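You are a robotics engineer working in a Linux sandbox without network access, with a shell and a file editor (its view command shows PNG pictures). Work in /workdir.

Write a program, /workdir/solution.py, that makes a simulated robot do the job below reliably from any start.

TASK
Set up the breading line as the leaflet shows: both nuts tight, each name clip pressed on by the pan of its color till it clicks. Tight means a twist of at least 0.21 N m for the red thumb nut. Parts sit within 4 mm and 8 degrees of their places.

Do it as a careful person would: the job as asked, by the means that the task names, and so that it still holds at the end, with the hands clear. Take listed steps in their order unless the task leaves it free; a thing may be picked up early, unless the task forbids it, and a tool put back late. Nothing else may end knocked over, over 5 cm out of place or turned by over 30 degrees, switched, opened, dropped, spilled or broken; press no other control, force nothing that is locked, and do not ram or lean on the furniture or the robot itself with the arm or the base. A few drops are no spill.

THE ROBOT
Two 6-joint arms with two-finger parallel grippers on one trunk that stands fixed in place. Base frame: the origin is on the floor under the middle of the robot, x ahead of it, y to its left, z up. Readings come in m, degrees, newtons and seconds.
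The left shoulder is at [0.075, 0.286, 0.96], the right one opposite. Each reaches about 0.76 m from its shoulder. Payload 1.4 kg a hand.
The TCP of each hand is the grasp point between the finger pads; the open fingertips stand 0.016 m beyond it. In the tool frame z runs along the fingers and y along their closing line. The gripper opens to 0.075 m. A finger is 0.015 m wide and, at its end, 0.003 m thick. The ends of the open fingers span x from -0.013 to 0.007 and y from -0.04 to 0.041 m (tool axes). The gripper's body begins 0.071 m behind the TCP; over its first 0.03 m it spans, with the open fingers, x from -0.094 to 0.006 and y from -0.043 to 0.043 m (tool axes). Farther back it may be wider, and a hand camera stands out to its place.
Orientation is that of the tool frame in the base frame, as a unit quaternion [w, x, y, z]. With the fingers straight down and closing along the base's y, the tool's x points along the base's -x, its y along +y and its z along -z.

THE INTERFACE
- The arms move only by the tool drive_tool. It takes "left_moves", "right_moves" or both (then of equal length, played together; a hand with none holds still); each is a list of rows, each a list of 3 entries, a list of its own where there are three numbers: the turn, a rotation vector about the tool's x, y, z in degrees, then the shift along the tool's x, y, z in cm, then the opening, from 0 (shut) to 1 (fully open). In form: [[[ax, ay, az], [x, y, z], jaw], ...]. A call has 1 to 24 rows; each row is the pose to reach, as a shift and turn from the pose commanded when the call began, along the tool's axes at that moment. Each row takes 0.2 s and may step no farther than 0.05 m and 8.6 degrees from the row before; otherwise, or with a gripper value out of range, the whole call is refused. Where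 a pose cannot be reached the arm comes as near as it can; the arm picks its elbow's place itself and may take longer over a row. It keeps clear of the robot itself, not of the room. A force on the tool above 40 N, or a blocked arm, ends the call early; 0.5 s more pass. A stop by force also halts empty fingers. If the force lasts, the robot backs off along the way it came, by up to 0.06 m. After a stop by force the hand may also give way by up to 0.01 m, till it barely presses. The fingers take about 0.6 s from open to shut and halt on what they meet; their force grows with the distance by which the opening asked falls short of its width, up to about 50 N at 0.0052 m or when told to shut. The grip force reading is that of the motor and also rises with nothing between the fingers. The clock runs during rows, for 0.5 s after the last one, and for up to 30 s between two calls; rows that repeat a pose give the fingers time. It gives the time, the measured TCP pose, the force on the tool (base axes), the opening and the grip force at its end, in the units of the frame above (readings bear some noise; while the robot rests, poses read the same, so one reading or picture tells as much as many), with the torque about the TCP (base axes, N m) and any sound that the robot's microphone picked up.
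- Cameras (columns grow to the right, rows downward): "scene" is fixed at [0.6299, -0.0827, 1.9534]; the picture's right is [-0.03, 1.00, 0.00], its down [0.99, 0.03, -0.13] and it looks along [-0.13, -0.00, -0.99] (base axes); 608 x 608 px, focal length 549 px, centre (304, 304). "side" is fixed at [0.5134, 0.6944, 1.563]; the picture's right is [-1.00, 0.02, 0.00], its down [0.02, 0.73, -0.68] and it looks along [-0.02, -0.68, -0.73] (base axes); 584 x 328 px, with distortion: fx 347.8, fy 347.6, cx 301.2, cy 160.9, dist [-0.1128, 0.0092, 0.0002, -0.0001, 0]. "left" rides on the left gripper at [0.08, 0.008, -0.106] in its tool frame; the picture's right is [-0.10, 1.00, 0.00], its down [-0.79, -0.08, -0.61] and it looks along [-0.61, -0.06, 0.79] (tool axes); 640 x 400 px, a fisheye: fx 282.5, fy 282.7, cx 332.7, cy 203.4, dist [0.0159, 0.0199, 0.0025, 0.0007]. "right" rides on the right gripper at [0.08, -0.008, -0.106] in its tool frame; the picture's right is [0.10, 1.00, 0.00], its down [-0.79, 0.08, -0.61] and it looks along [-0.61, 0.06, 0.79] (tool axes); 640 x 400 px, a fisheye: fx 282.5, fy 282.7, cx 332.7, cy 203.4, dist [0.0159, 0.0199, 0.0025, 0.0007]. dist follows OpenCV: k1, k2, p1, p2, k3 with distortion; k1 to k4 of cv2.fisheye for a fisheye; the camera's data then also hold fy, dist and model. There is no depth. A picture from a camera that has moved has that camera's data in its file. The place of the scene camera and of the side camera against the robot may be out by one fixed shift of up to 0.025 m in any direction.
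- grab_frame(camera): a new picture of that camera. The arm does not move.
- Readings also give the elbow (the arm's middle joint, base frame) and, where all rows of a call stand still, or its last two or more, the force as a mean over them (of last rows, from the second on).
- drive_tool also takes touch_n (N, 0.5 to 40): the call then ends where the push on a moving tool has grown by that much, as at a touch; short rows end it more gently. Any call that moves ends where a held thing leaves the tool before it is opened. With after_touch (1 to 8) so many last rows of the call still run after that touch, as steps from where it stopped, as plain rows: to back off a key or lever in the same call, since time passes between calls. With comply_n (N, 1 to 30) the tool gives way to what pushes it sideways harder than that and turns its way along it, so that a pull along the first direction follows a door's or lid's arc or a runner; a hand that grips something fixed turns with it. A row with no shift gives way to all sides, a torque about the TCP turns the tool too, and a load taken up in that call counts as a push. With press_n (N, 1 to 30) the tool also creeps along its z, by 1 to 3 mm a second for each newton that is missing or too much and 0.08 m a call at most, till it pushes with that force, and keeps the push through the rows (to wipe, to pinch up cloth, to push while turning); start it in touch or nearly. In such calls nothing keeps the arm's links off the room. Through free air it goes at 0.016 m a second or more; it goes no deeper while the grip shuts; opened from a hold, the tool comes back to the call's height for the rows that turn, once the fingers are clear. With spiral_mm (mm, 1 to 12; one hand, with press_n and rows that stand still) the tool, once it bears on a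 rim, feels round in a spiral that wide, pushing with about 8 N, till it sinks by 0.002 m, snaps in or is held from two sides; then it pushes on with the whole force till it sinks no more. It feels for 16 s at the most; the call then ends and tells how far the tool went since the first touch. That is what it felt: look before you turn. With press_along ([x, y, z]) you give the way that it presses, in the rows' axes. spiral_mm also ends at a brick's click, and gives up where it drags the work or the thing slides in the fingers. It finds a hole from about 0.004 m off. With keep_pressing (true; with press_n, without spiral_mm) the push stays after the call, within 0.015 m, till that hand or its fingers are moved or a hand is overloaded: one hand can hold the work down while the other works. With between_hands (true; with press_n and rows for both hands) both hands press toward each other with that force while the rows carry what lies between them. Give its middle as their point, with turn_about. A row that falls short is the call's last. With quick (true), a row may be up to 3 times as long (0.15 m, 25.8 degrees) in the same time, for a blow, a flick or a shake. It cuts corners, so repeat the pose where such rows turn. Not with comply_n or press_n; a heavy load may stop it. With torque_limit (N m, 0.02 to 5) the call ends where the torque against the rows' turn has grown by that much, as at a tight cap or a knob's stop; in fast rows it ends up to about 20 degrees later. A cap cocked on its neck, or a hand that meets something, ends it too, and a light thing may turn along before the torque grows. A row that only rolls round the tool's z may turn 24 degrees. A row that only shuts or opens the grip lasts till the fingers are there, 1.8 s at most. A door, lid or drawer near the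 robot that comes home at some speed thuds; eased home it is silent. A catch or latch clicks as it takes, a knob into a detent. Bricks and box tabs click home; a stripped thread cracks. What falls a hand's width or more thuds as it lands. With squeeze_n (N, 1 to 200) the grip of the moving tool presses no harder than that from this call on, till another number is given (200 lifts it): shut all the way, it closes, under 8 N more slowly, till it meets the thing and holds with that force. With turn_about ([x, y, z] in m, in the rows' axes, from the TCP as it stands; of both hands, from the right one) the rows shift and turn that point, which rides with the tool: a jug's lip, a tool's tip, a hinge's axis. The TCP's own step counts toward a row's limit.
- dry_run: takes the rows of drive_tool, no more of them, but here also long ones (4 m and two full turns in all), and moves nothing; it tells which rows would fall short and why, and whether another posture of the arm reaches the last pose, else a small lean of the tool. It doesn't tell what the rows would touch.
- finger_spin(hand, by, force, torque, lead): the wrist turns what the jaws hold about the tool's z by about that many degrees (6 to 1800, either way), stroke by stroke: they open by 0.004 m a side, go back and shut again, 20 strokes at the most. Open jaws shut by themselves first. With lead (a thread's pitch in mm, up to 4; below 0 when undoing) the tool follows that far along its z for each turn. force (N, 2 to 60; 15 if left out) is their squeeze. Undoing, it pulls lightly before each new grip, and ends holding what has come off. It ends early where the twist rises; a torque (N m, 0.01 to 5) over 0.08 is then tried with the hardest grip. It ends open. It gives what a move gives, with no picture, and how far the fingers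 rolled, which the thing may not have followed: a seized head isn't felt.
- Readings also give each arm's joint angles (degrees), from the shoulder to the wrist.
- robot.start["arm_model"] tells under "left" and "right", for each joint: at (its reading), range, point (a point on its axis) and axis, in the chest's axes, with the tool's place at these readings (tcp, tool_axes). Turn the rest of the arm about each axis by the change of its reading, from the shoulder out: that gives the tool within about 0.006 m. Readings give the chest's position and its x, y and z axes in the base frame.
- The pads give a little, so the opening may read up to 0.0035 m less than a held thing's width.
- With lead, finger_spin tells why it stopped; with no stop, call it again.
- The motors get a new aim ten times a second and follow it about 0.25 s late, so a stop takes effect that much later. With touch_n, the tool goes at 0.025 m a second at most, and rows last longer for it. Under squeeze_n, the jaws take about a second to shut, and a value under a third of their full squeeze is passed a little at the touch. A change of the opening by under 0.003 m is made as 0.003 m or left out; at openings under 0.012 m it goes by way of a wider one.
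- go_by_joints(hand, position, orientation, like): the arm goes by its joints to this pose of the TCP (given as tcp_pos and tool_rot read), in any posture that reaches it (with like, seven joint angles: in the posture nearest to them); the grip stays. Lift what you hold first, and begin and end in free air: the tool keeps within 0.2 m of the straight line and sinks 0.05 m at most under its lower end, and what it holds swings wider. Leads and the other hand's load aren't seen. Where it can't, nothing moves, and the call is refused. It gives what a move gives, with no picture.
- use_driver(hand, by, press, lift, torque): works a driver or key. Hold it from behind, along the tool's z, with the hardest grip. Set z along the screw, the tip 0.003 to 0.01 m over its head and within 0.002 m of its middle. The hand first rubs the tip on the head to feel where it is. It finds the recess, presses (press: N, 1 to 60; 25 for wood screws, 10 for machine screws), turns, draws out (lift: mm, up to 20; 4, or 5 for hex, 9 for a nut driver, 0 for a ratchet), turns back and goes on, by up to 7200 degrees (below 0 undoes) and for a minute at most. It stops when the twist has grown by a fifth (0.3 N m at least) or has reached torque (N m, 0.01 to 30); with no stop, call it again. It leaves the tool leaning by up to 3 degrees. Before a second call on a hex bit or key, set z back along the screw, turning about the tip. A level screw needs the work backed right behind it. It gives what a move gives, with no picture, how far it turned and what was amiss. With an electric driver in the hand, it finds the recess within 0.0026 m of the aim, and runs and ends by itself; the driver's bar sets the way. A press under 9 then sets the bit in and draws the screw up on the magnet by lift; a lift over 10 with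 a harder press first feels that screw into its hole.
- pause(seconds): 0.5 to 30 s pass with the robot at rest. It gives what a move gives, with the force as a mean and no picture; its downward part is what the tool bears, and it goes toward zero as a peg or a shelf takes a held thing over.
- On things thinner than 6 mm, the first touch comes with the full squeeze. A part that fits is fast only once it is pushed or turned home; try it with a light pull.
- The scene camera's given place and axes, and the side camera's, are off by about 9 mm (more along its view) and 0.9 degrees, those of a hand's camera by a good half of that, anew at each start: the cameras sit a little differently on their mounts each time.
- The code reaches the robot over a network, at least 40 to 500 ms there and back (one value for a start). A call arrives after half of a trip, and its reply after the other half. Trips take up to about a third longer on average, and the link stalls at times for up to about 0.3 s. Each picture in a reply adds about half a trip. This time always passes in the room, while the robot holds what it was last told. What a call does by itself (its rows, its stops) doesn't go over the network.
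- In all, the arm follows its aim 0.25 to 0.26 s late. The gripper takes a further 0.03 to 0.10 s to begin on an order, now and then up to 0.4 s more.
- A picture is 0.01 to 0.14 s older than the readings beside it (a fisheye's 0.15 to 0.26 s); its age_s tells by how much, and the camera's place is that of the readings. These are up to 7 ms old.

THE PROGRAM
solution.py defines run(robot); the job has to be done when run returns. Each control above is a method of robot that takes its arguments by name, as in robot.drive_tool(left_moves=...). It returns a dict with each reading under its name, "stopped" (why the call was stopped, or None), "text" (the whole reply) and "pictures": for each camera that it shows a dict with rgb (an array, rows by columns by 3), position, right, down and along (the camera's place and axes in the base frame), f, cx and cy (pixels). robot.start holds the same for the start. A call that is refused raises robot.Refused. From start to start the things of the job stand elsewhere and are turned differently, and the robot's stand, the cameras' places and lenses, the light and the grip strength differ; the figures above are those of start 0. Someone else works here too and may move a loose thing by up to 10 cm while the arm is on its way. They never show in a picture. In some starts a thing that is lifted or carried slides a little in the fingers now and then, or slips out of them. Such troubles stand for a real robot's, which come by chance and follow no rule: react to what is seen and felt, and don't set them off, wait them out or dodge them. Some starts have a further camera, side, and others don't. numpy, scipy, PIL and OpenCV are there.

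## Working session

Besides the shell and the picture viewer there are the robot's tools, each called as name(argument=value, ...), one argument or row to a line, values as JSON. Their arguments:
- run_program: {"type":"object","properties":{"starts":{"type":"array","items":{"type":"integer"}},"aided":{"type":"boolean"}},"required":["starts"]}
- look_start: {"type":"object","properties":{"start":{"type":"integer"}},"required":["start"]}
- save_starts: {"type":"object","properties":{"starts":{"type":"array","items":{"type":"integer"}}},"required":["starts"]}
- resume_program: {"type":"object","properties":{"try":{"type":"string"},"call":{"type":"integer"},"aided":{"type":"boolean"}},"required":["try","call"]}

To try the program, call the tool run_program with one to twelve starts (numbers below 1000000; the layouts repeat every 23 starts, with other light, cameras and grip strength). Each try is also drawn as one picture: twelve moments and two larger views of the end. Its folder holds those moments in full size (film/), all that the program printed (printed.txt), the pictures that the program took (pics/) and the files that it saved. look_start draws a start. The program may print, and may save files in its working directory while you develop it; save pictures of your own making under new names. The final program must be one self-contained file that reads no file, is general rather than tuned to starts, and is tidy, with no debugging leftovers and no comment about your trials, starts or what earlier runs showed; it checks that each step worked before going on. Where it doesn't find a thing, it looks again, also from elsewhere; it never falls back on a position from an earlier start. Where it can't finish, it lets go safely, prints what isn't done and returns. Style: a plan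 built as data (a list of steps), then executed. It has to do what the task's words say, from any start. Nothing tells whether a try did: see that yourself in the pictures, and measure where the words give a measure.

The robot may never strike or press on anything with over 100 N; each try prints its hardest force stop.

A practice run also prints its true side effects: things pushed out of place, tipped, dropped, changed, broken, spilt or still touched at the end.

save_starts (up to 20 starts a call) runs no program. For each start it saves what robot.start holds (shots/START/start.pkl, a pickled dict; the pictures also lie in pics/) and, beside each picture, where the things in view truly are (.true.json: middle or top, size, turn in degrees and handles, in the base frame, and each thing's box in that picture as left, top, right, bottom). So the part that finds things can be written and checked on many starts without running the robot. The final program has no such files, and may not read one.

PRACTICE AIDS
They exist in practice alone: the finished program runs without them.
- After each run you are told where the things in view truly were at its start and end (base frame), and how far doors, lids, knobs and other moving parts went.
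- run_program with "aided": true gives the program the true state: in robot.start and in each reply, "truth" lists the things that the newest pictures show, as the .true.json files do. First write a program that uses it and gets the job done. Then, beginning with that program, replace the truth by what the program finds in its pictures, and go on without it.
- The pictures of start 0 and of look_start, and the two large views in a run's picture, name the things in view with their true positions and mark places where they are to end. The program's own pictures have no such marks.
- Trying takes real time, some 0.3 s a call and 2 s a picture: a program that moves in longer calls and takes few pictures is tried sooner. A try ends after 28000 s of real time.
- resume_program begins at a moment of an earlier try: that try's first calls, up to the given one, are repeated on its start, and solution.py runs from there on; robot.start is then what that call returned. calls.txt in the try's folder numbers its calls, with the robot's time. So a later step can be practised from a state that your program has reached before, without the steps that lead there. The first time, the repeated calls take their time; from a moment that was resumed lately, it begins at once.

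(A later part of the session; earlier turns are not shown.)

```bash
cd /workdir && cat src/f_arm.py && cat src/i_world.py
```

```text
# ---------------------------------------------------------------- one arm

# By how many degrees friction holds each joint back; the shoulder's grows with the arm's weight on it.
FRICTION, LOADED_FRICTION = np.array([0.55, 0.95, 0.8, 0.65, 0.75, 0.7]), 1.18
SHOULDER = np.eye(6)[1]
STIFFNESS = np.array([80, 80, 80, 10, 10, 10]) * DEG
LAG_ROWS = np.array([0, 0, 0, 0.65, 0.65, 0.65])
DROOP, MOST_BIAS = np.array([0, -0.3, -0.15, 0, 0, 0]), np.array([1, 2, 2, 3, 2.5, 2])
# A tool that has to be aimed lower than usual by this many degrees of the shoulder rests on something.
BLOCKED_LEAD = 1.6
# What is unknown of an arm: six joint offsets, its foot's shift, and how shoulder and elbow sag.
ARM_DOUBT = np.array([2, 1.5, 1.5, 2, 2, 3.5, 0.015, 0.015, 0.003, 0.7, 0.7])
JOINT_PLAY = np.array([0.15, 0.15, 0.15, 0.3, 0.3, 0.4])
USABLE = JOINT_RANGE + [[3, -3], [3, -3], [17, -3], [2, -2], [3, -3], [2, -2]]
SCATTER = np.array([0.12, 0.25, 0.25, 0.25, 0.15, 0.15])
LOOSE, SNUG = spread(7, 7, 4, 4), spread(1, 2, 1.5, 1.2)
# The most that a row may shift the tool, turn it, and turn a joint.
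BRISK, STEADY, GENTLE = (0.03, 5.5, 5.5), (0.01, 3.5, 3.5), (0.004, 2, 2)
PARKED = np.array([-75, 0, 85, 80, 90, 0.0])


class Trouble(Exception):
    """A step did not go as meant."""


def sag(joints, errors):
    upper = np.sin(joints[..., 1:2] * DEG)
    fore = np.sin((joints[..., 1:2] + joints[..., 2:3] - 14) * DEG)
    return errors[9] * (upper + fore) / 2 * SHOULDER + errors[10] * fore * np.eye(6)[2]


class Arm:
    """Knows where its tool truly is, and moves it in spite of soft, sticking joints."""

    def __init__(self, robot, hand):
        self.robot, self.hand = robot, hand
        self.heard = ""
        self.read(robot.start)
        self.stated_mount = inverse(forward(hand, self.joints)) @ View(robot.start["pictures"][hand]).stated
        self.mount = self.stated_mount
        self.errors, self.error_cov = np.zeros(len(ARM_DOUBT)), np.diag(ARM_DOUBT ** 2)
        self.residual = np.zeros(6)
        self.bias, self.band = DROOP, FRICTION
        self.command, self.jaw = self.joints, FULL_OPENING
        self.load, self.empty_bias = None, DROOP

    def read(self, reply):
        w, x, y, z = reply[self.hand + "_tool_rot"]
        tool = pose(reply[self.hand + "_tcp_pos"], Rotation.from_quat([x, y, z, w]).as_matrix())
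        self.joints = self.sharpened(np.delete(reply[self.hand + "_joint angles"], 2), tool)
        self.opening = reply[self.hand + "_opening"]
        self.reply = reply
        self.heard += str(reply.get("heard", ""))

    def sharpened(self, joints, tool):
        """Rounded joint readings, made finer by the tool's pose that was read with them."""
        weights = 1 / spread(0.06, 0.06, 0.05, 0.05)
        slopes = tool_jacobian(self.hand, joints) * weights[:, None]
        miss = weights * gap(tool, forward(self.hand, joints))
        return joints + np.linalg.solve(slopes.T @ slopes + np.eye(6) / 0.05 ** 2, slopes.T @ miss)

    # Between readings and true poses.

    def modelled(self, joints, errors):
        tool = forward(self.hand, joints + errors[:6] + sag(joints, errors))
        return pose(tool[:3, 3] + errors[6:9], tool[:3, :3])

    def tool_at(self, joints):
        return nudge(self.modelled(joints, self.errors), self.residual)

    @property
    def tool(self):
        return self.tool_at(self.joints)

    def joints_for(self, tools):
        """The readings that put the tool truly at these poses, and the arm's length to spare."""
        tools = np.array(tools)
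        tools[..., :3, 3] -= self.residual[:3] + self.errors[6:9]
        tools[..., :3, :3] = turn(-self.residual[3:]) @ tools[..., :3, :3]
        joints, spare = backward(self.hand, tools)
        joints = joints - self.errors[:6]
        return joints - sag(joints - sag(joints, self.errors), self.errors), spare

    def picture(self):
        """A new picture of the hand's camera, with the joint readings that go with it."""
        view = View(self.robot.grab_frame(camera=self.hand)["pictures"][self.hand])
        self.joints = self.sharpened(self.joints, view.stated @ inverse(self.stated_mount))
        return view

    def camera_belief(self):
        """The camera's likely pose, its covariance, and how the arm's errors move it."""
        camera = self.modelled(self.joints, self.errors) @ self.mount
        slopes = np.array([gap(self.modelled(self.joints, self.errors + 1e-4 * step) @ self.mount, camera)
                           for step in np.eye(len(self.errors))]).T / 1e-4
        play = slopes[:, :6] * JOINT_PLAY
        cov = slopes @ self.error_cov @ slopes.T + play @ play.T + np.diag(spread(0.7, 0.7, 0.1, 0.1) ** 2)
        return camera, cov, slopes

    def learn_camera(self, found, found_cov):
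        """Takes in where a picture showed the camera to be."""
        camera, cov, slopes = self.camera_belief()
        gain = self.error_cov @ slopes.T @ inverse(cov)
        self.errors = self.errors + gain @ gap(found, camera)
        self.error_cov = self.error_cov - gain @ (cov - found_cov) @ gain.T + np.diag((ARM_DOUBT / 60) ** 2)
        self.residual = gap(found @ inverse(self.mount), self.modelled(self.joints, self.errors))

    def find_mount(self):
        """Finds the camera's true place on the hand from the fingers' outline. Gives how well it fits."""
        view, along = self.picture(), self.stated_mount[:3, 2]
        cov = np.diag(spread(3.5, 3.5, 0.4, 0.4) ** 2)
        cov[:3, :3] += np.outer(along, along) * (9 * MM) ** 2
        fingers = Body("fingers", finger_edges(self.opening), np.eye(4), np.zeros(6))
        fit = Fit(view, self.stated_mount, cov, [fingers]).solve(NEAR)
        return fit.camera, fingers.agreement

    # Moving.

    def send(self, commands, hold=0, **options):
        """Plays joint commands as rows, in as many calls as it takes."""
        rows, before = [], self.command
        for command in np.clip(commands, *(JOINT_RANGE + (0.7, -0.7)).T):
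            step = gap(forward(self.hand, command), forward(self.hand, before))
            count = int(max(length(step[:3]) / 0.04, length(step[3:]) / DEG / 7)) + 1
            rows += list(np.linspace(before, command, count + 1)[1:])
            before = command
        rows += [before] * hold
        for first in range(0, len(rows), 24):
            batch, origin = rows[first:first + 24], inverse(forward(self.hand, self.command))
            steps = [origin @ forward(self.hand, row) for row in batch]
            moves = [[(turn_vector(step[:3, :3]) / DEG).tolist(), (step[:3, 3] * 100).tolist(),
                      float(np.clip(self.jaw / FULL_OPENING, 0, 1))] for step in steps]
            self.read(self.robot.drive_tool(**{self.hand + "_moves": moves}, **options))
            self.command = batch[-1]
            if reason := self.reply["stopped"] or ("out of reach" in self.reply["text"] and "out of reach"):
                self.resync()
                raise Trouble(f"the {self.hand} arm was stopped: {reason}")

    def resync(self):
        """Sets the arm's command to where the arm is."""
        tool, self.command = forward(self.hand, self.joints), self.joints
        x, y, z, w = Rotation.from_matrix(tool[:3, :3]).as_quat().tolist()
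        self.read(self.robot.go_by_joints(hand=self.hand, position=tool[:3, 3].tolist(), orientation=[w, x, y, z]))

    def paced(self, path, pace):
        """Readings for each row along a path from here, eased in and out."""
        path = np.vstack([self.joints, np.clip(path, *USABLE.T)])
        path = np.vstack([np.linspace(a, b, int(np.abs(b - a).max() / 10) + 2)[:-1] for a, b in zip(path, path[1:])]
                         + [path[-1]])
        steps = np.array([tool_jacobian(self.hand, a) @ (b - a) for a, b in zip(path, path[1:])])
        sizes = np.c_[length(steps[:, :3]), length(steps[:, 3:]) / DEG, np.abs(np.diff(path, axis=0)).max(1)]
        along = np.r_[0, np.cumsum((sizes / pace).max(1) + 1e-9)]
        rows = np.arange(int(along[-1]) + 3)
        done = np.cumsum(np.minimum(np.minimum(rows, rows[::-1]) + 1, 3))
        return np.array([np.interp(done / done[-1] * along[-1], along, column) for column in path.T]).T

    def commands_for(self, rows):
        """Commands for rows of readings, each joint leading by as much as friction and lag hold it back."""
        rest, heading, rests, headings = self.joints, np.zeros(6), [], []
        for joints in rows:
            moving = np.abs(joints - rest) > 0.05
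            heading, rest = np.where(moving, np.sign(joints - rest), heading), np.where(moving, joints, rest)
            rests.append(rest)
            headings.append(heading)
        rests = np.vstack([self.joints, rests, rest])
        headings = np.vstack([headings, heading, heading])
        speeds = np.gradient(rests, axis=0)
        bands = self.band + LOADED_FRICTION * SHOULDER * np.sin(rests.clip(0) * DEG)
        return rests + self.bias + headings * bands + speeds * LAG_ROWS, rests, heading

    def follow(self, path, pace=GENTLE):
        """Moves along a path, and learns from where the joints come to rest."""
        commands, (start, *_, rest), heading = self.commands_for(self.paced(path, pace))
        self.send([*commands, commands[-1], rest + self.bias])
        stuck = np.abs(self.joints - start) < np.minimum(0.08, 0.4 * np.abs(rest - start))
        short = np.abs(heading) * (rest - self.joints) + 0.2 * FRICTION * heading * stuck
        self.bias = np.clip(self.bias + 0.45 * short, -MOST_BIAS, MOST_BIAS)
        self.band = np.clip(self.band + 0.25 * heading * short, 0.3 * FRICTION, 1.7 * FRICTION)

    def bear(self, path, force=(0, 0, 0), pace=GENTLE, **options):
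        """Moves in touch with something, and leaves the joints bearing on it with a force."""
        commands, rests, _ = self.commands_for(self.paced(path, pace))
        self.send(commands + [self.effort(force, joints) for joints in rests], hold=1, **options)

    def effort(self, force, joints):
        """How far the commands must lead for the tool to bear with a force."""
        return force @ tool_jacobian(self.hand, joints)[:3] / DEG / STIFFNESS

    def lean(self, joints, force, rows):
        """Lets a force build up against what holds the tool at these readings."""
        self.send(np.linspace(self.command, joints + self.bias + self.effort(force, joints), rows + 1)[1:], hold=1)

    def relax(self, rows=3):
        self.lean(self.joints, 0 * EZ, rows)

    def straight(self, start, end):
        """The readings along a straight line between two true poses."""
        way = gap(end, start)
        count = int(max(length(way[:3]) / 0.01, length(way[3:]) / DEG / 5)) + 1
        return np.clip(self.joints_for([nudge(start, way * k / count) for k in range(count + 1)])[0], *USABLE.T)

    def swing(self, joints):
        self.follow([joints], BRISK)

    def line(self, tool, pace=GENTLE):
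        self.follow(self.straight(self.tool, tool)[1:], pace)

    def slope(self):
        """The tool's shift for each metre that the shoulder alone raises it."""
        way = tool_jacobian(self.hand, self.joints)[:3, 1]
        return way / way[2]

    def dip(self, depth, push=0):
        """Lowers the tool by the shoulder alone. With the other joints stuck, it keeps exactly to its slope."""
        self.bear([self.joints - SHOULDER * depth / tool_jacobian(self.hand, self.joints)[2, 1]], -push * EZ)

    def scale(self, tolerance):
        """The matrix that measures a miss in tolerances, at the foot of the part in hand if there is one.
        A miss along the shoulder's slope counts as height alone."""
        shear = np.eye(6)
        if self.load:
            shear[:3, 3:] = np.cross(self.tool[:3, :3] @ self.load.in_hand[:3, 3], np.eye(3))
        shear[:2] -= np.outer(self.slope()[:2], shear[2])
        return shear / tolerance[:, None]

    def settle(self, tool, tolerance=SNUG, tries=8):
        """Moves to a true pose and corrects, with the joints best fit for it, till it is within tolerance."""
        if length(gap(tool, self.tool) / LOOSE) > 1:
            self.line(tool)
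        scale = self.scale(tolerance)
        for _ in range(tries):
            miss = scale @ gap(tool, self.tool)
            if length(miss) < 1:
                break
            slopes, choices = scale @ tool_jacobian(self.hand, self.joints), []
            for used in list(itertools.product((0, 1), repeat=6))[1:]:
                step = np.linalg.solve((slopes * used).T @ (slopes * used) + 0.01 * np.eye(6), (slopes * used).T @ miss)
                choices.append((length(miss - slopes @ step) ** 2 + 0.5 * np.sum((slopes * used * SCATTER) ** 2), step))
            step = min(choices, key=lambda choice: choice[0])[1]
            self.follow([self.joints + step])
            lift = tool_jacobian(self.hand, self.joints)[2]
            if lift @ (DROOP - self.bias) > BLOCKED_LEAD * abs(lift[1]):
                self.bias, self.band = DROOP, FRICTION
                self.relax()
                raise Trouble(f"something is in the way of the {self.hand} hand")

    def grip(self, opening, **options):
        self.jaw = opening
        self.send([self.command], hold=1, **options)


# ---------------------------------------------------------------- what is where

SURVEYED = spread(3, 0.3, 0.2, 2)
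RESTING = spread(0.25, 0.05, 0.03, 0.12)
SLIPPING = spread(0.1, 0.4, 0.3, 0.2)
SEEN, FAIRLY_SEEN, WELL_SEEN, IN_VIEW = 0.3, 0.43, 0.55, 12
FAINT, PLAIN = 0.35, 0.5


class Part(Body):
    def __init__(self, name, kind, colour):
        super().__init__(name, kind.shape, None, SURVEYED)
        self.kind, self.colour = kind, colour
        self.holder = self.in_hand = self.seat = self.refuge = self.lost_at = None
        self.askew = self.hemmed = False
        self.mark, self.moves, self.touch_ups = 1.0, 0, 0
        self.tight, self.stalls, self.twists, self.slips = False, 0, [], []
        self.mishaps = {hand: np.zeros(len(kind.grasps)) for hand in SIDE}
        if kind is not FRAME:
            self.cov[6:, 6:] = np.diag((0.5 * MM / np.abs(kind.shape.bounds).max(0)) ** 2)

    def loosen(self, slide, pivot):
        """Sets the doubt about a held part to how far it may have slid and pivoted between the pads."""
        tool = self.pose @ inverse(self.in_hand)
        lever = self.pose[:3, 3] - (tool @ inverse(PINCH))[:3, 3]
        axes, wobble = tool[:3, :3].T, self.kind.wobble
        ways = np.block([[axes, 0 * axes], [np.cross(axes, lever), axes]])
        ways *= np.r_[np.array([slide, 0.4, slide]) * MM, np.array([wobble, pivot, wobble]) * DEG][:, None]
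        self.doubt(ways.T @ ways)

    def refitted(self, fit, start):
        """A copy of the part, searched for by itself in the picture of a fit, far around a pose."""
        trial = copy.copy(self)
        trial.pose, trial.cov, trial.carrier = start, self.cov.copy(), None
        if self.holder:
            trial.loosen(4, 8)
        else:
            trial.doubt(spread(6, 3, 3, 6) if self.seat or self.askew else spread(8, 0.3, 0.2, 8))
        others = [body for body in fit.bodies if body is not self]
        Fit(fit.view, fit.camera, np.zeros((6, 6)), [trial], others).solve(NEAR)
        return trial

    def lay(self, at, frame):
        """Sets the pose of a part that was lost. One that is nearly upright on the open table is taken to be so."""
        inside = outside(FRAME, apply(inverse(frame.pose), at[:3, 3])[:2]) < 0
        self.askew = inside or tilt_of(at) > 6 or at[2, 3] > TABLE + 0.006
        self.pose = at if self.askew else flat_pose(*at[:2, 3], yaw_of(at))
        self.doubt(spread(3, 3, 3, 3) if self.askew else SURVEYED)

    def may_be(self, at, mark):
        """Whether a find could be this part. The farther from its last place, the plainer it has to show."""
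        return self.pose is None or mark > FAINT + length((at - self.pose)[:2, 3])

    def found_at(self, at, mark):
        """Takes in where the scene camera shows the part. That camera cannot tell which way the guard faces."""
        if self.kind is GUARD and self.pose is not None and at[:3, 0] @ self.pose[:3, 0] < 0:
            at = GUARD.turned_round(at)
        if self.pose is None or self.may_be(at, mark) and not self.kind.alike(at, self.pose):
            self.pose = at
        self.mark = mark
        self.doubt(SURVEYED)

    def adopt(self, trial):
        vars(self).update(vars(trial), carrier=self.carrier)

    @property
    def missing(self):
        """Whether the last picture had the part's place in view, and did not show it there."""
        return self.seen > IN_VIEW and self.agreement < SEEN

    def confirm(self, in_view=False, least=SEEN):
        if self.agreement < least if self.seen > IN_VIEW else in_view:
            if not (self.holder or self.seat or self.kind is FRAME):
                self.lost_at = self.pose
            raise Trouble(f"the {self.name} is not where it was expected")


class World:
    """The parts' poses, kept up to date from the scene camera and the hands' cameras."""

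    def __init__(self, robot):
        self.robot = robot
        self.parts = {name: Part(name, kind, colour) for name, kind, colour in PARTS}
        self.frame = self.parts["frame"]
        self.scene_camera = self.leaflet = self.table = None
        self.troubled = False
        self.arms = [Arm(robot, hand) for hand in SIDE]

    def seated(self):
        return [part for part in self.parts.values() if part.seat]

    def loose(self):
        """The parts that stand on the table, but for the frame."""
        return [part for part in self.parts.values() if not part.carrier and part is not self.frame]

    def mounted(self):
        """The frame and the parts that ride on it."""
        return [part for part in self.parts.values() if part not in self.loose()]

    def things(self, without=None):
        things = [(part.shape, part.pose) for part in self.parts.values() if part is not without and not part.holder]
        return things + [(LEAFLET, self.leaflet @ pose((0, -0.04, 0)))]

    def terrain(self, without=None):
        return Terrain(self.things(without))

    def floor_room(self, poses, part, frames=()):
        """How far a part at each of the poses would be from other things, and from the frame at further poses."""
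        free = np.ones(TERRAIN_SIZE, np.uint8)
        for shape, at in self.things(without=part) + [(FRAME.shape, at) for at in frames]:
            paint(free, apply(at, shape.points), 0)
        cells = cells_of(placed(poses, part.kind.footprint))
        return cv2.distanceTransform(free, cv2.DIST_L2, 3)[cells[..., 0], cells[..., 1]].min(-1) * MM

    def overhang(self, poses, part):
        """How far a part at each of the poses would stand out beyond where the table is known to be."""
        points = placed(poses, part.kind.footprint)[..., :2]
        return np.maximum(self.table[0] - points, points - self.table[1]).max((-1, -2))

    def outline_table(self):
        """The table is known to lie under the parts and between them."""
        points = np.vstack([apply(part.pose, part.kind.footprint) for part in self.parts.values() if part.mark > PLAIN])
        self.table = np.array([points.min(0), points.max(0)])[:, :2]

    def move_frame(self, to):
        shift = to @ inverse(self.frame.pose)
        for part in self.parts.values():
            if part is self.frame or part.carrier == "frame":
                part.pose = shift @ part.pose

    def scene_view(self):
        return View(self.robot.grab_frame(camera="scene")["pictures"]["scene"])

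    def chart(self, view):
        return Chart(view, self.scene_camera, self.table[0, 0] - 0.015)

    def scene_fit(self):
        """The parts that are not lost, as a new picture of the scene camera shows them."""
        known = [copy.copy(part) for part in self.parts.values() if part.lost_at is None]
        return Fit(self.scene_view(), self.scene_camera, np.diag(spread(1, 1, 0.05, 0.05) ** 2), known).solve()

    def survey(self):
        """Finds all parts in the scene camera's picture, and by their sizes that camera's height."""
        view = self.scene_view()
        self.frame.pose, _, camera = Chart(view, view.stated).find(FRAME, STEEL, [], spread(0, 20, 0, 0))
        chart = Chart(view, camera)
        self.leaflet = chart.find_leaflet(self.frame.pose).pose
        self.find_loose(chart)
        for part in self.parts.values():
            part.doubt(spread(8, 0.2, 0.1, 2))
        fit = Fit(view, camera, np.diag(spread(0, 6, 0.4, 0) ** 2), list(self.parts.values())).solve()
        self.scene_camera = fit.camera
        for part in self.parts.values():
            part.doubt(SURVEYED)
        self.frame.doubt(RESTING)
        self.outline_table()

    def find_loose(self, chart):
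        """Finds the loose parts. Those of one kind are told apart by their colours and by where they last were."""
        def mismatch(part, at, mark):
            stayed = part.pose is not None and part.kind.alike(at, part.pose)
            tint = chart.tints_at(apply(raised(at, part.kind.face_height), part.kind.footprint)).mean(0)
            return (length((tint - part.colour)[1:]) ** 2 - 1 - stayed) * part.may_be(at, mark)

        others = [(LEAFLET, self.leaflet)] + [(part.shape, part.pose) for part in self.mounted()]
        for kind, parts in itertools.groupby(self.loose(), lambda part: part.kind):
            parts, finds = list(parts), []
            for part in parts:
                finds.append(chart.find(kind, part.colour, others + [(kind.shape, at) for at, _ in finds])[:2])
            finds = min(itertools.permutations(finds), key=lambda order: sum(map(mismatch, parts, *zip(*order))))
            for part, (at, mark) in zip(parts, finds):
                part.found_at(at, mark)
            others += [(part.shape, part.pose) for part in parts]

    def survey_again(self):
        """Finds the frame and the loose parts anew, since any of them may have been moved."""
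        view = self.scene_view()
        chart = self.chart(view)
        frame, *riders = (Body(part.name, part.shape, part.pose, RESTING, part.carrier) for part in self.mounted())
        frame.doubt(spread(8, 0.2, 0.1, 4))
        Fit(view, self.scene_camera, np.zeros((6, 6)), [frame, *riders]).solve(NEAR)
        self.move_frame(frame.pose if frame.agreement > SEEN else chart.find(FRAME, STEEL, [])[0])
        self.frame.doubt(SURVEYED)
        for part in self.parts.values():
            if part.carrier and not part.seat:
                part.doubt(spread(10, 0.3, 0.2, 5))
        self.find_loose(chart)

    def check_name(self, clip, fit):
        """Tells a clip by its colour from close by, where its sides show and glare misleads less."""
        inside = np.vstack([0.8 * CLIP.footprint + EZ * height * MM for height in (3, 7, 11)])
        tints = Chart(fit.view, fit.camera).tints_at(apply(clip.pose, inside))
        other = max((part for part in self.parts.values() if part.kind is CLIP),
                    key=lambda part: 0.06 if part.colour is WHITE else likeness(tints, part.colour).mean())
        if other is not clip and not other.seat:
            (clip.name, clip.colour), (other.name, other.colour) = (other.name, other.colour), (clip.name, clip.colour)
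            self.parts.update({clip.name: clip, other.name: other})
            raise Trouble(f"the {clip.name} had been taken for the {other.name}")

    def look(self, arm, target=None):
        """Updates the arm's true pose and the parts' from a picture of the hand's camera.
        With a target the fit always searches widely, and for that part once more if it is held or not well seen."""
        view = arm.picture()
        mask_gripper(view, arm.mount, arm.opening)
        camera, cov, _ = arm.camera_belief()
        bodies = [part for part in self.parts.values() if part.holder in (None, arm) and part.lost_at is None]
        for part in bodies:
            part.cov[:6, :6] += np.diag((SLIPPING if part.holder else RESTING) ** 2)
            if part.holder:
                part.move_to(camera @ inverse(arm.mount) @ part.in_hand)
        fit = Fit(view, camera, cov, bodies)
        fit.state[:6] = gap(arm.tool @ arm.mount, camera)
        fit.solve(NEAR_AND_FAR, 1 if target else FAIRLY_SEEN)
        arm.learn_camera(fit.camera, fit.cov[:6, :6])
        if target and target is not self.frame and (target.holder or target.agreement < WELL_SEEN):
            trial = target.refitted(fit, target.pose)
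            if trial.agreement > target.agreement + 0.7 / np.sqrt(trial.seen + 1) and trial.matched > target.matched:
                target.adopt(trial)
        if arm.load:
            arm.load.in_hand = inverse(arm.tool) @ arm.load.pose
        return fit
```

```bash
cd /workdir && cat src/g_parts.py src/h_find.py
```

```text
# ---------------------------------------------------------------- the parts (mm, from the middle of the foot)

DECK, FLOOR = 58, 5
WINDOWS = (-105, 0, 105)
STUD_X, STUD_Y, STUD_TOP = 110, 98, 76
RIB_Y, RIB_TOP = -98, 63.5
CUP_HOLE = (187.5, 30)


def frame_shape():
    deck = (DECK - 2.6, DECK)
    cuts = [-165] + [x + side * 45.6 for x in WINDOWS for side in (-1, 1)] + [220]
    boxes = [(-165, 220, -115, -73.5, *deck), (-165, 220, 73.5, 118, *deck), (-165, 220, -115, 118, 2.3, FLOOR)]
    boxes += [(x0, x1, -74, 74, *deck) for x0, x1 in zip(cuts[::2], cuts[1::2])]
    boxes += [(x, x + 2.7, -115, 118, 3, DECK - 1) for x in (-165, 217.3)]
    boxes += [(x - 15, x + 15, RIB_Y - 3.75, RIB_Y + 3.75, DECK - 1, RIB_TOP) for x in WINDOWS]
    studs = [(x, STUD_Y, 3.7, DECK, STUD_TOP) for x in (-STUD_X, STUD_X)]
    return Shape(boxes, studs, [ring(*CUP_HOLE, DECK, 21)], spacing=4)


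def guard_shape():
    holes = [ring(x, 0, 5, 4.8, 12) for x in (-STUD_X, STUD_X)]
    return Shape([(-140, 140, -15.5, 19.5, 0, 5), (-85, 85, 4.3, 8.3, 1, 75)], lines=holes, spacing=3)


def pan_shape():
    rims = [[(x * 50.5, y * 78, z) for x, y in ((-1, -1), (1, -1), (1, 1), (-1, 1), (-1, -1))] for z in (48, 50)]
    blocks = [(-38.5, 38.5, -66, 66, 0, 2)]
    for side in (-1, 1):
        for inner, outer, z in ((0, 8, (48, 50)), (-1, 1, (25, 48)), (-5, -3.5, (0, 25))):
            blocks += [(*sorted((side * (42.5 + inner), side * (42.5 + outer))), -70 - outer, 70 + outer, *z),
                       (-42.5 - outer, 42.5 + outer, *sorted((side * (70 + inner), side * (70 + outer))), *z)]
    return Shape(lines=rims + rounded(42.5, 70, 50, 8) + rounded(39.2, 66.6, 0, 8), blocks=blocks, spacing=3)


def grid_shape(bars, half):
    boxes = [(x - half, x + half, -60, 60, 7.7, 10) for x in np.linspace(half - 33, 33 - half, bars)]
    for side in (-1, 1):
        boxes += [(-32.6, 32.6, *sorted((side * 50.4, side * 54)), 0.7, 7.8),
                  (-2, 2, *sorted((side * 36, side * 57.5)), 8, 42)]
    return Shape(boxes, spacing=3)


def bridge_shape():
    return Shape([(-16.5, 16.5, -60, 60, 10.5, 13.5), (-16.5, -14, -60, 60, 0, 12.5),
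                  (14, 16.5, -60, 60, 0, 12.5), (-2, 2, -20, 20, 12.5, 30)])


def leaflet_shape():
    sheet = [[(x * 210, y * 134, y * 265) for x, y in ((-1, 0), (1, 0), (1, 1), (-1, 1), (-1, 0))]]
    return Shape(lines=sheet, blocks=[(-210, 210, 27 * k + 27, 195, 0, 53 * k + 53) for k in range(5)], spacing=6)


PINCH = pose((0, 0, -0.009))
PITCHES = (-25, -12, 0, 10, 20, 28, 35, 41, 46, 50, 54, 59, 65, 72)
# Fingers that shut askew on a part turn it their way; that takes one which is out of square reach.
TWISTS = (0, -15, 15, -30, 30)


def hand_pose(point, heading, pitch):
    """The tool's pose when its fingertips pinch at a point, close level and lean toward a heading."""
    return pose(point, rot_z(heading) @ rot_y(-pitch) @ FINGERS_DOWN) @ PINCH


class Kind:
    """What alike parts share.
    face: the rectangle (x0, x1, y0, y1) and the height that show from above.
    period: the turn in degrees that leaves the part the same, 0 for a round one.
    holds: where the fingers may pinch it (x, y, z), the heading along its faces there, its width, a cost.
    wobble: by how many degrees it may sit askew between the pads."""

    def __init__(self, shape, face, period, holds, squeeze=200, wobble=1.5):
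        self.shape, self.period, self.squeeze, self.wobble = shape, period, squeeze, wobble
        self.outline, self.face_height = np.reshape(face[:4], (2, 2)) * MM, face[4] * MM
        self.footprint = np.array(list(itertools.product(*np.linspace(*self.outline.T, 13).T, [0])))
        self.turns = np.array([pose(rotation=rot_z(angle)) for angle in range(0, 360, period or 15)])
        ways = [([hand_pose(np.multiply(point, MM), heading + flip + twist, pitch) for twist in TWISTS],
                 width * MM, cost + (pitch / 40) ** 2 + max(0, pitch - 50) / 4)
                for *point, heading, width, cost in holds for flip in (0, 180) for pitch in PITCHES]
        self.approaches, self.widths, self.costs = map(np.array, zip(*ways))
        self.grasps, self.pitches = self.approaches[:, 0], np.resize(PITCHES, len(ways))
        turned = (self.turns[:, None] @ self.grasps).reshape(len(self.turns), -1, 16)
        self.twins = np.array([length(rows[:, None] - turned[0]).argmin(1) for rows in turned])

    def turned_round(self, at):
        """The pose at which the part has the same outline, but faces the other way."""
        middle = pose((*self.outline.mean(1), 0))
        return at @ middle @ pose(rotation=rot_z(180)) @ inverse(middle)

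    def alike(self, at, other):
        """Whether the part lies much the same at two poses."""
        return length(placed(at @ self.turns, self.shape.points) - apply(other, self.shape.points)).mean(-1).min() < 0.008

    def kinship(self, grasp):
        """From 0 to 1, how much each grasp is like this one."""
        apart = self.grasps - self.grasps[grasp]
        return np.exp(-(length(apart[:, :3, 3]) / 0.04) ** 2 - (apart[:, :3, :3] ** 2).sum((1, 2)))

    def any_turn(self, costs):
        """Costs by grasp, where each of the turns that leave the part the same will do."""
        return costs[..., self.twins].min(-2)


FRAME = Kind(frame_shape(), (-165, 220, -115, 120, DECK), 360,
             [(x, y, DECK - 2, 90, 14, abs(x - 27) / 50) for x in (-52.5, 52.5) for y in (-52, -35, 35, 52)]
             + [(x, y, DECK - 2, 0, width, 0.5) for x in (-80, -20, 22, 80, 128) for y, width in ((-94.25, 41.5), (95.75, 44.5))])
GUARD = Kind(guard_shape(), (-140, 140, -15.5, 19.5, 5), 360,
             [(x, 6.25, 62, 0, 3.5, abs(x) / 60) for x in range(-60, 61, 20)], wobble=0.7)
NUT = Kind(Shape(posts=[(0, 0, 13.8, 4.7, 16), (0, 0, 9.4, 0, 4.7)], lines=[ring(0, 0, 16, 4.4, 12)]), (-14, 14, -14, 14, 14), 0,
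           [(0, 0, 11.5, heading, 28, 0) for heading in range(0, 180, 15)])
PAN = Kind(pan_shape(), (-50.5, 50.5, -78, 78, 50), 180,
           [(x, y, 48, 90, 8, abs(y) / 50) for x in (-46.5, 46.5) for y in (-48, -24, 0, 24, 48)]
           + [(x, y, 48, 0, 8, 0.8 + abs(x) / 50) for x in (-22, 0, 22) for y in (-74, 74)], wobble=3)
TABS = [(0, y, 34, heading, width, cost) for y in (-46, 46) for heading, width, cost in ((90, 4, 0), (0, 21.5, 1))]
SIFTER = Kind(grid_shape(9, 2.5), (-33, 33, -60, 60, 10), 180, TABS)
DRAINER = Kind(grid_shape(5, 1.6), (-33, 33, -60, 60, 10), 180, TABS)
BRIDGE = Kind(bridge_shape(), (-16.5, 16.5, -60, 60, 12), 180, [(0, 0, 25, 90, 4, 0), (0, 0, 25, 0, 40, 1.5)])
CLIP = Kind(Shape([(-26, 26, -10, 10, 0, 14)]), (-26, 26, -10, 10, 12), 180,
            [(0, 0, 11.5, 0, 20, 0), (0, 0, 11.5, 90, 52, 4)])
CUP = Kind(Shape(posts=[(0, 0, 19.5, 0, 85)], lines=[ring(0, 0, 85, 17.5)], spacing=3), (-20, 20, -20, 20, 85), 0,
           [(0, 0, 70, heading, 39, 0) for heading in range(0, 180, 15)], 25)
LEAFLET = leaflet_shape()

# Colours against the table's, as logarithms: brightness, red over green, green over blue.
STEEL, WHITE, YELLOW, ORANGE = (0.55, 0, 0), (0.7, 0.02, 0.04), (0.3, 0.18, 0.9), (0.3, 0.5, 0.4)
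RED, GREEN, BLUE, PURPLE = (0.05, 0.72, 0.08), (0.14, -0.4, 0.35), (-0.13, -0.33, -0.37), (-0.07, 0.2, -0.3)

PARTS = [("frame", FRAME, STEEL), ("white pan", PAN, WHITE), ("yellow pan", PAN, YELLOW),
         ("orange pan", PAN, ORANGE), ("guard", GUARD, STEEL), ("sifting grid", SIFTER, BLUE),
         ("draining grid", DRAINER, PURPLE), ("bridge 1", BRIDGE, GREEN), ("bridge 2", BRIDGE, GREEN),
         ("nut 1", NUT, RED), ("nut 2", NUT, RED), ("egg clip", CLIP, YELLOW), ("crumbs clip", CLIP, ORANGE),
         ("starch clip", CLIP, WHITE), ("cup", CUP, STEEL)]


# ---------------------------------------------------------------- finding parts anywhere on the table

CELL = 0.003
GROUND = np.stack(np.meshgrid(np.arange(0.17, 0.95, CELL), np.arange(-0.8, 0.8, CELL), indexing="ij"), -1)


def outside(kind, points):
    """How far points, given in a part's own x and y, lie outside its outline."""
    if kind.period == 0:
        return length(points) - kind.outline[0, 1]
    return np.maximum(kind.outline[:, 0] - points, points - kind.outline[:, 1]).max(-1)


def likeness(tints, colour):
    """From 0 to 1, how well tints agree with a colour."""
    brightness, chroma, wanted = tints[..., 0], tints[..., 1:], np.array(colour[1:])
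    if length(wanted) < 0.1:
        return np.clip(brightness / (0.6 * colour[0]) - 0.3, 0, 1) * np.exp(-(length(chroma - wanted) / 0.16) ** 2)
    along = chroma @ unit(wanted)
    across = length(chroma - along[..., None] * unit(wanted))
    return np.clip(1.6 * along / length(wanted) - 0.2, 0, 1) * np.exp(-(across / (0.3 * along.clip(0.2))) ** 2)


def correlate(image, pattern):
    return cv2.filter2D(image.astype(np.float32), -1, pattern.astype(np.float32), borderType=cv2.BORDER_CONSTANT)


class Chart:
    """A picture redrawn as seen from above, to search for parts by their colour and outline.
    None is sought nearer to the robot than front."""

    def __init__(self, view, camera, front=0):
        self.view, self.camera, self.front = view, camera, front
        colours, shown = self.layer(TABLE)
        middle = shown & (np.abs(GROUND[..., 0] - 0.58) < 0.2) & (np.abs(GROUND[..., 1]) < 0.6)
        self.table = np.median(colours[middle], 0)

    def layer(self, height):
        return self.view.from_above(self.camera, np.dstack([GROUND, np.full(GROUND.shape[:2], height)]))

    def against_table(self, colours):
        red, green, blue = np.moveaxis(np.log((colours.clip(0) + 4) / (self.table + 4)), -1, 0)
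        return np.dstack([(red + green + blue) / 3, red - green, green - blue])

    def tints(self, height):
        colours, shown = self.layer(height)
        return self.against_table(colours) * shown[..., None]

    def tints_at(self, points):
        return self.against_table(self.view.from_above(self.camera, points[None])[0])[0]

    def covered(self, shape, at, height):
        """Which cells of the layer at this height a part covers in the picture."""
        eye, points = self.camera[:3, 3], apply(at, shape.points)
        spots = eye[:2] + (points[:, :2] - eye[:2]) * ((eye[2] - height) / (eye[2] - points[:, 2:]))
        cells = ((spots - GROUND[0, 0]) / CELL).round().astype(np.int32)[:, ::-1]
        return cv2.fillConvexPoly(np.zeros(GROUND.shape[:2], np.uint8), cv2.convexHull(cells), 1) > 0

    def colour_scores(self, kind, colour, tints, free, yaws):
        """For each yaw and each cell, how well the colours there suit a part's outline.
        Glare on its label can take nearly all colour from a clip, so any clip's colour will do, or mere brightness."""
        inner = likeness(tints, colour) * free
        if kind is CLIP:
            inner = np.max([likeness(tints, YELLOW), likeness(tints, ORANGE), likeness(tints * EX, WHITE)], 0) * free
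        strange = (1 - np.exp(-(length(tints * (0.3, 1, 1)) / 0.15) ** 2)) * free
        bands = [(inner, -1, 0, 1), (np.maximum(inner, 0.5 * strange), 0.003, 0.014, -1)]
        if kind is CUP:
            glint = tints[..., 0] * free
            bands = [(glint, -0.004, 0.001, 1), (glint, -0.012, -0.005, -0.5), (glint, 0.003, 0.008, -0.5),
                     (strange, -1, 0.02, -0.5)]
        half = int(length(np.abs(kind.outline).max(1)) / CELL) + 8
        cells = np.stack(np.mgrid[-half:half + 1, -half:half + 1], -1) * CELL
        scores = np.zeros((len(yaws), *inner.shape), np.float32)
        for score, yaw in zip(scores, yaws):
            beyond = outside(kind, cells @ rot_z(yaw)[:2, :2])
            for image, low, high, weight in bands:
                band = (beyond > low) & (beyond <= high)
                score += correlate(image, band * (weight / band.sum()))
        return scores

    def edge_scores(self, kind, tints, free, yaws):
        """For each yaw and each cell, how well the edges there suit those of a part's top.
        Directions are squared as complex numbers, so that an edge counts whichever side of it is brighter."""
        shape, slope = kind.shape, np.dstack(np.gradient(tints[..., 0])) @ (1, 1j)
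        edges = gaussian_filter(slope ** 2 / (np.abs(slope) ** 2 + 0.03 ** 2) * free, 1)
        top, half = np.abs(shape.points[:, 2] - kind.face_height) < 1e-4, int(length(shape.points).max() / CELL) + 1
        scores = np.zeros((len(yaws), *edges.shape), np.float32)
        for score, yaw in zip(scores, yaws):
            points, steps = (values[top] @ rot_z(yaw)[:2].T for values in (shape.points, shape.steps))
            pattern = np.zeros((2 * half + 1,) * 2, complex)
            np.add.at(pattern, tuple((points / CELL + half).round().astype(int).T), -(unit(steps) @ (1, 1j)) ** 2)
            score += (correlate(edges.real, pattern.real) + correlate(edges.imag, pattern.imag)) / top.sum()
        return scores

    def candidates(self, kind, colour, others, count=4):
        """Likely poses of a part that stands on the table among others, the best first, each with its score."""
        height = TABLE + kind.face_height
        tints, yaws = self.tints(height), np.arange(0, max(kind.period, 1), {FRAME: 2, GUARD: 6}.get(kind, 12))
        free = ~np.any([self.covered(*other, height) for other in others] + [tints[..., 0] == 0], 0)
        scores = 0 if kind is FRAME else self.colour_scores(kind, colour, tints, free, yaws)
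        scores += self.edge_scores(kind, tints, free, yaws) if kind in (FRAME, GUARD, CUP) else 0
        best, found = np.where(GROUND[..., 0] > self.front, scores.max(0), -9), []
        for _ in range(count):
            cell = np.unravel_index(best.argmax(), best.shape)
            found.append((flat_pose(*GROUND[cell], yaws[scores[:, cell[0], cell[1]].argmax()]), best[cell]))
            best[length(GROUND - GROUND[cell]) < 0.03] = -9
        return found

    def find(self, kind, colour, others, camera_doubt=np.zeros(6)):
        """The best fit of a part among its candidates: its pose, a mark of up to 1, and the camera's pose."""
        results, found = [], self.candidates(kind, colour, others)
        for at, score in found:
            if score < found[0][1] - 0.3:
                break
            for start in [at, kind.turned_round(at)][:1 + (kind.period == 360)]:
                body = Body("part", kind.shape, start, spread(5, 0.3, 0.2, 5 * (kind.period > 0)))
                fit = Fit(self.view, self.camera, np.diag(camera_doubt ** 2), [body]).solve(NEAR)
                results.append((body.pose, 0.7 * body.agreement + 0.3 * score, fit.camera))
        return max(results, key=lambda result: result[1])

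    def find_leaflet(self, frame):
        """The leaflet, which stands somewhere behind the frame, by its outline."""
        x, y = apply(frame, (*FRAME.outline.mean(1), 0))[:2]
        starts = itertools.product((0.19, 0.25), (-0.12, 0, 0.12), (-102, -90, -78))
        sheets = [Body("leaflet", LEAFLET, flat_pose(x + ahead, y + aside, yaw), spread(25, 1, 0.7, 4))
                  for ahead, aside, yaw in starts]
        return max(sheets, key=lambda sheet: Fit(self.view, self.camera, np.zeros((6, 6)), [sheet]).solve(NEAR).score)
```

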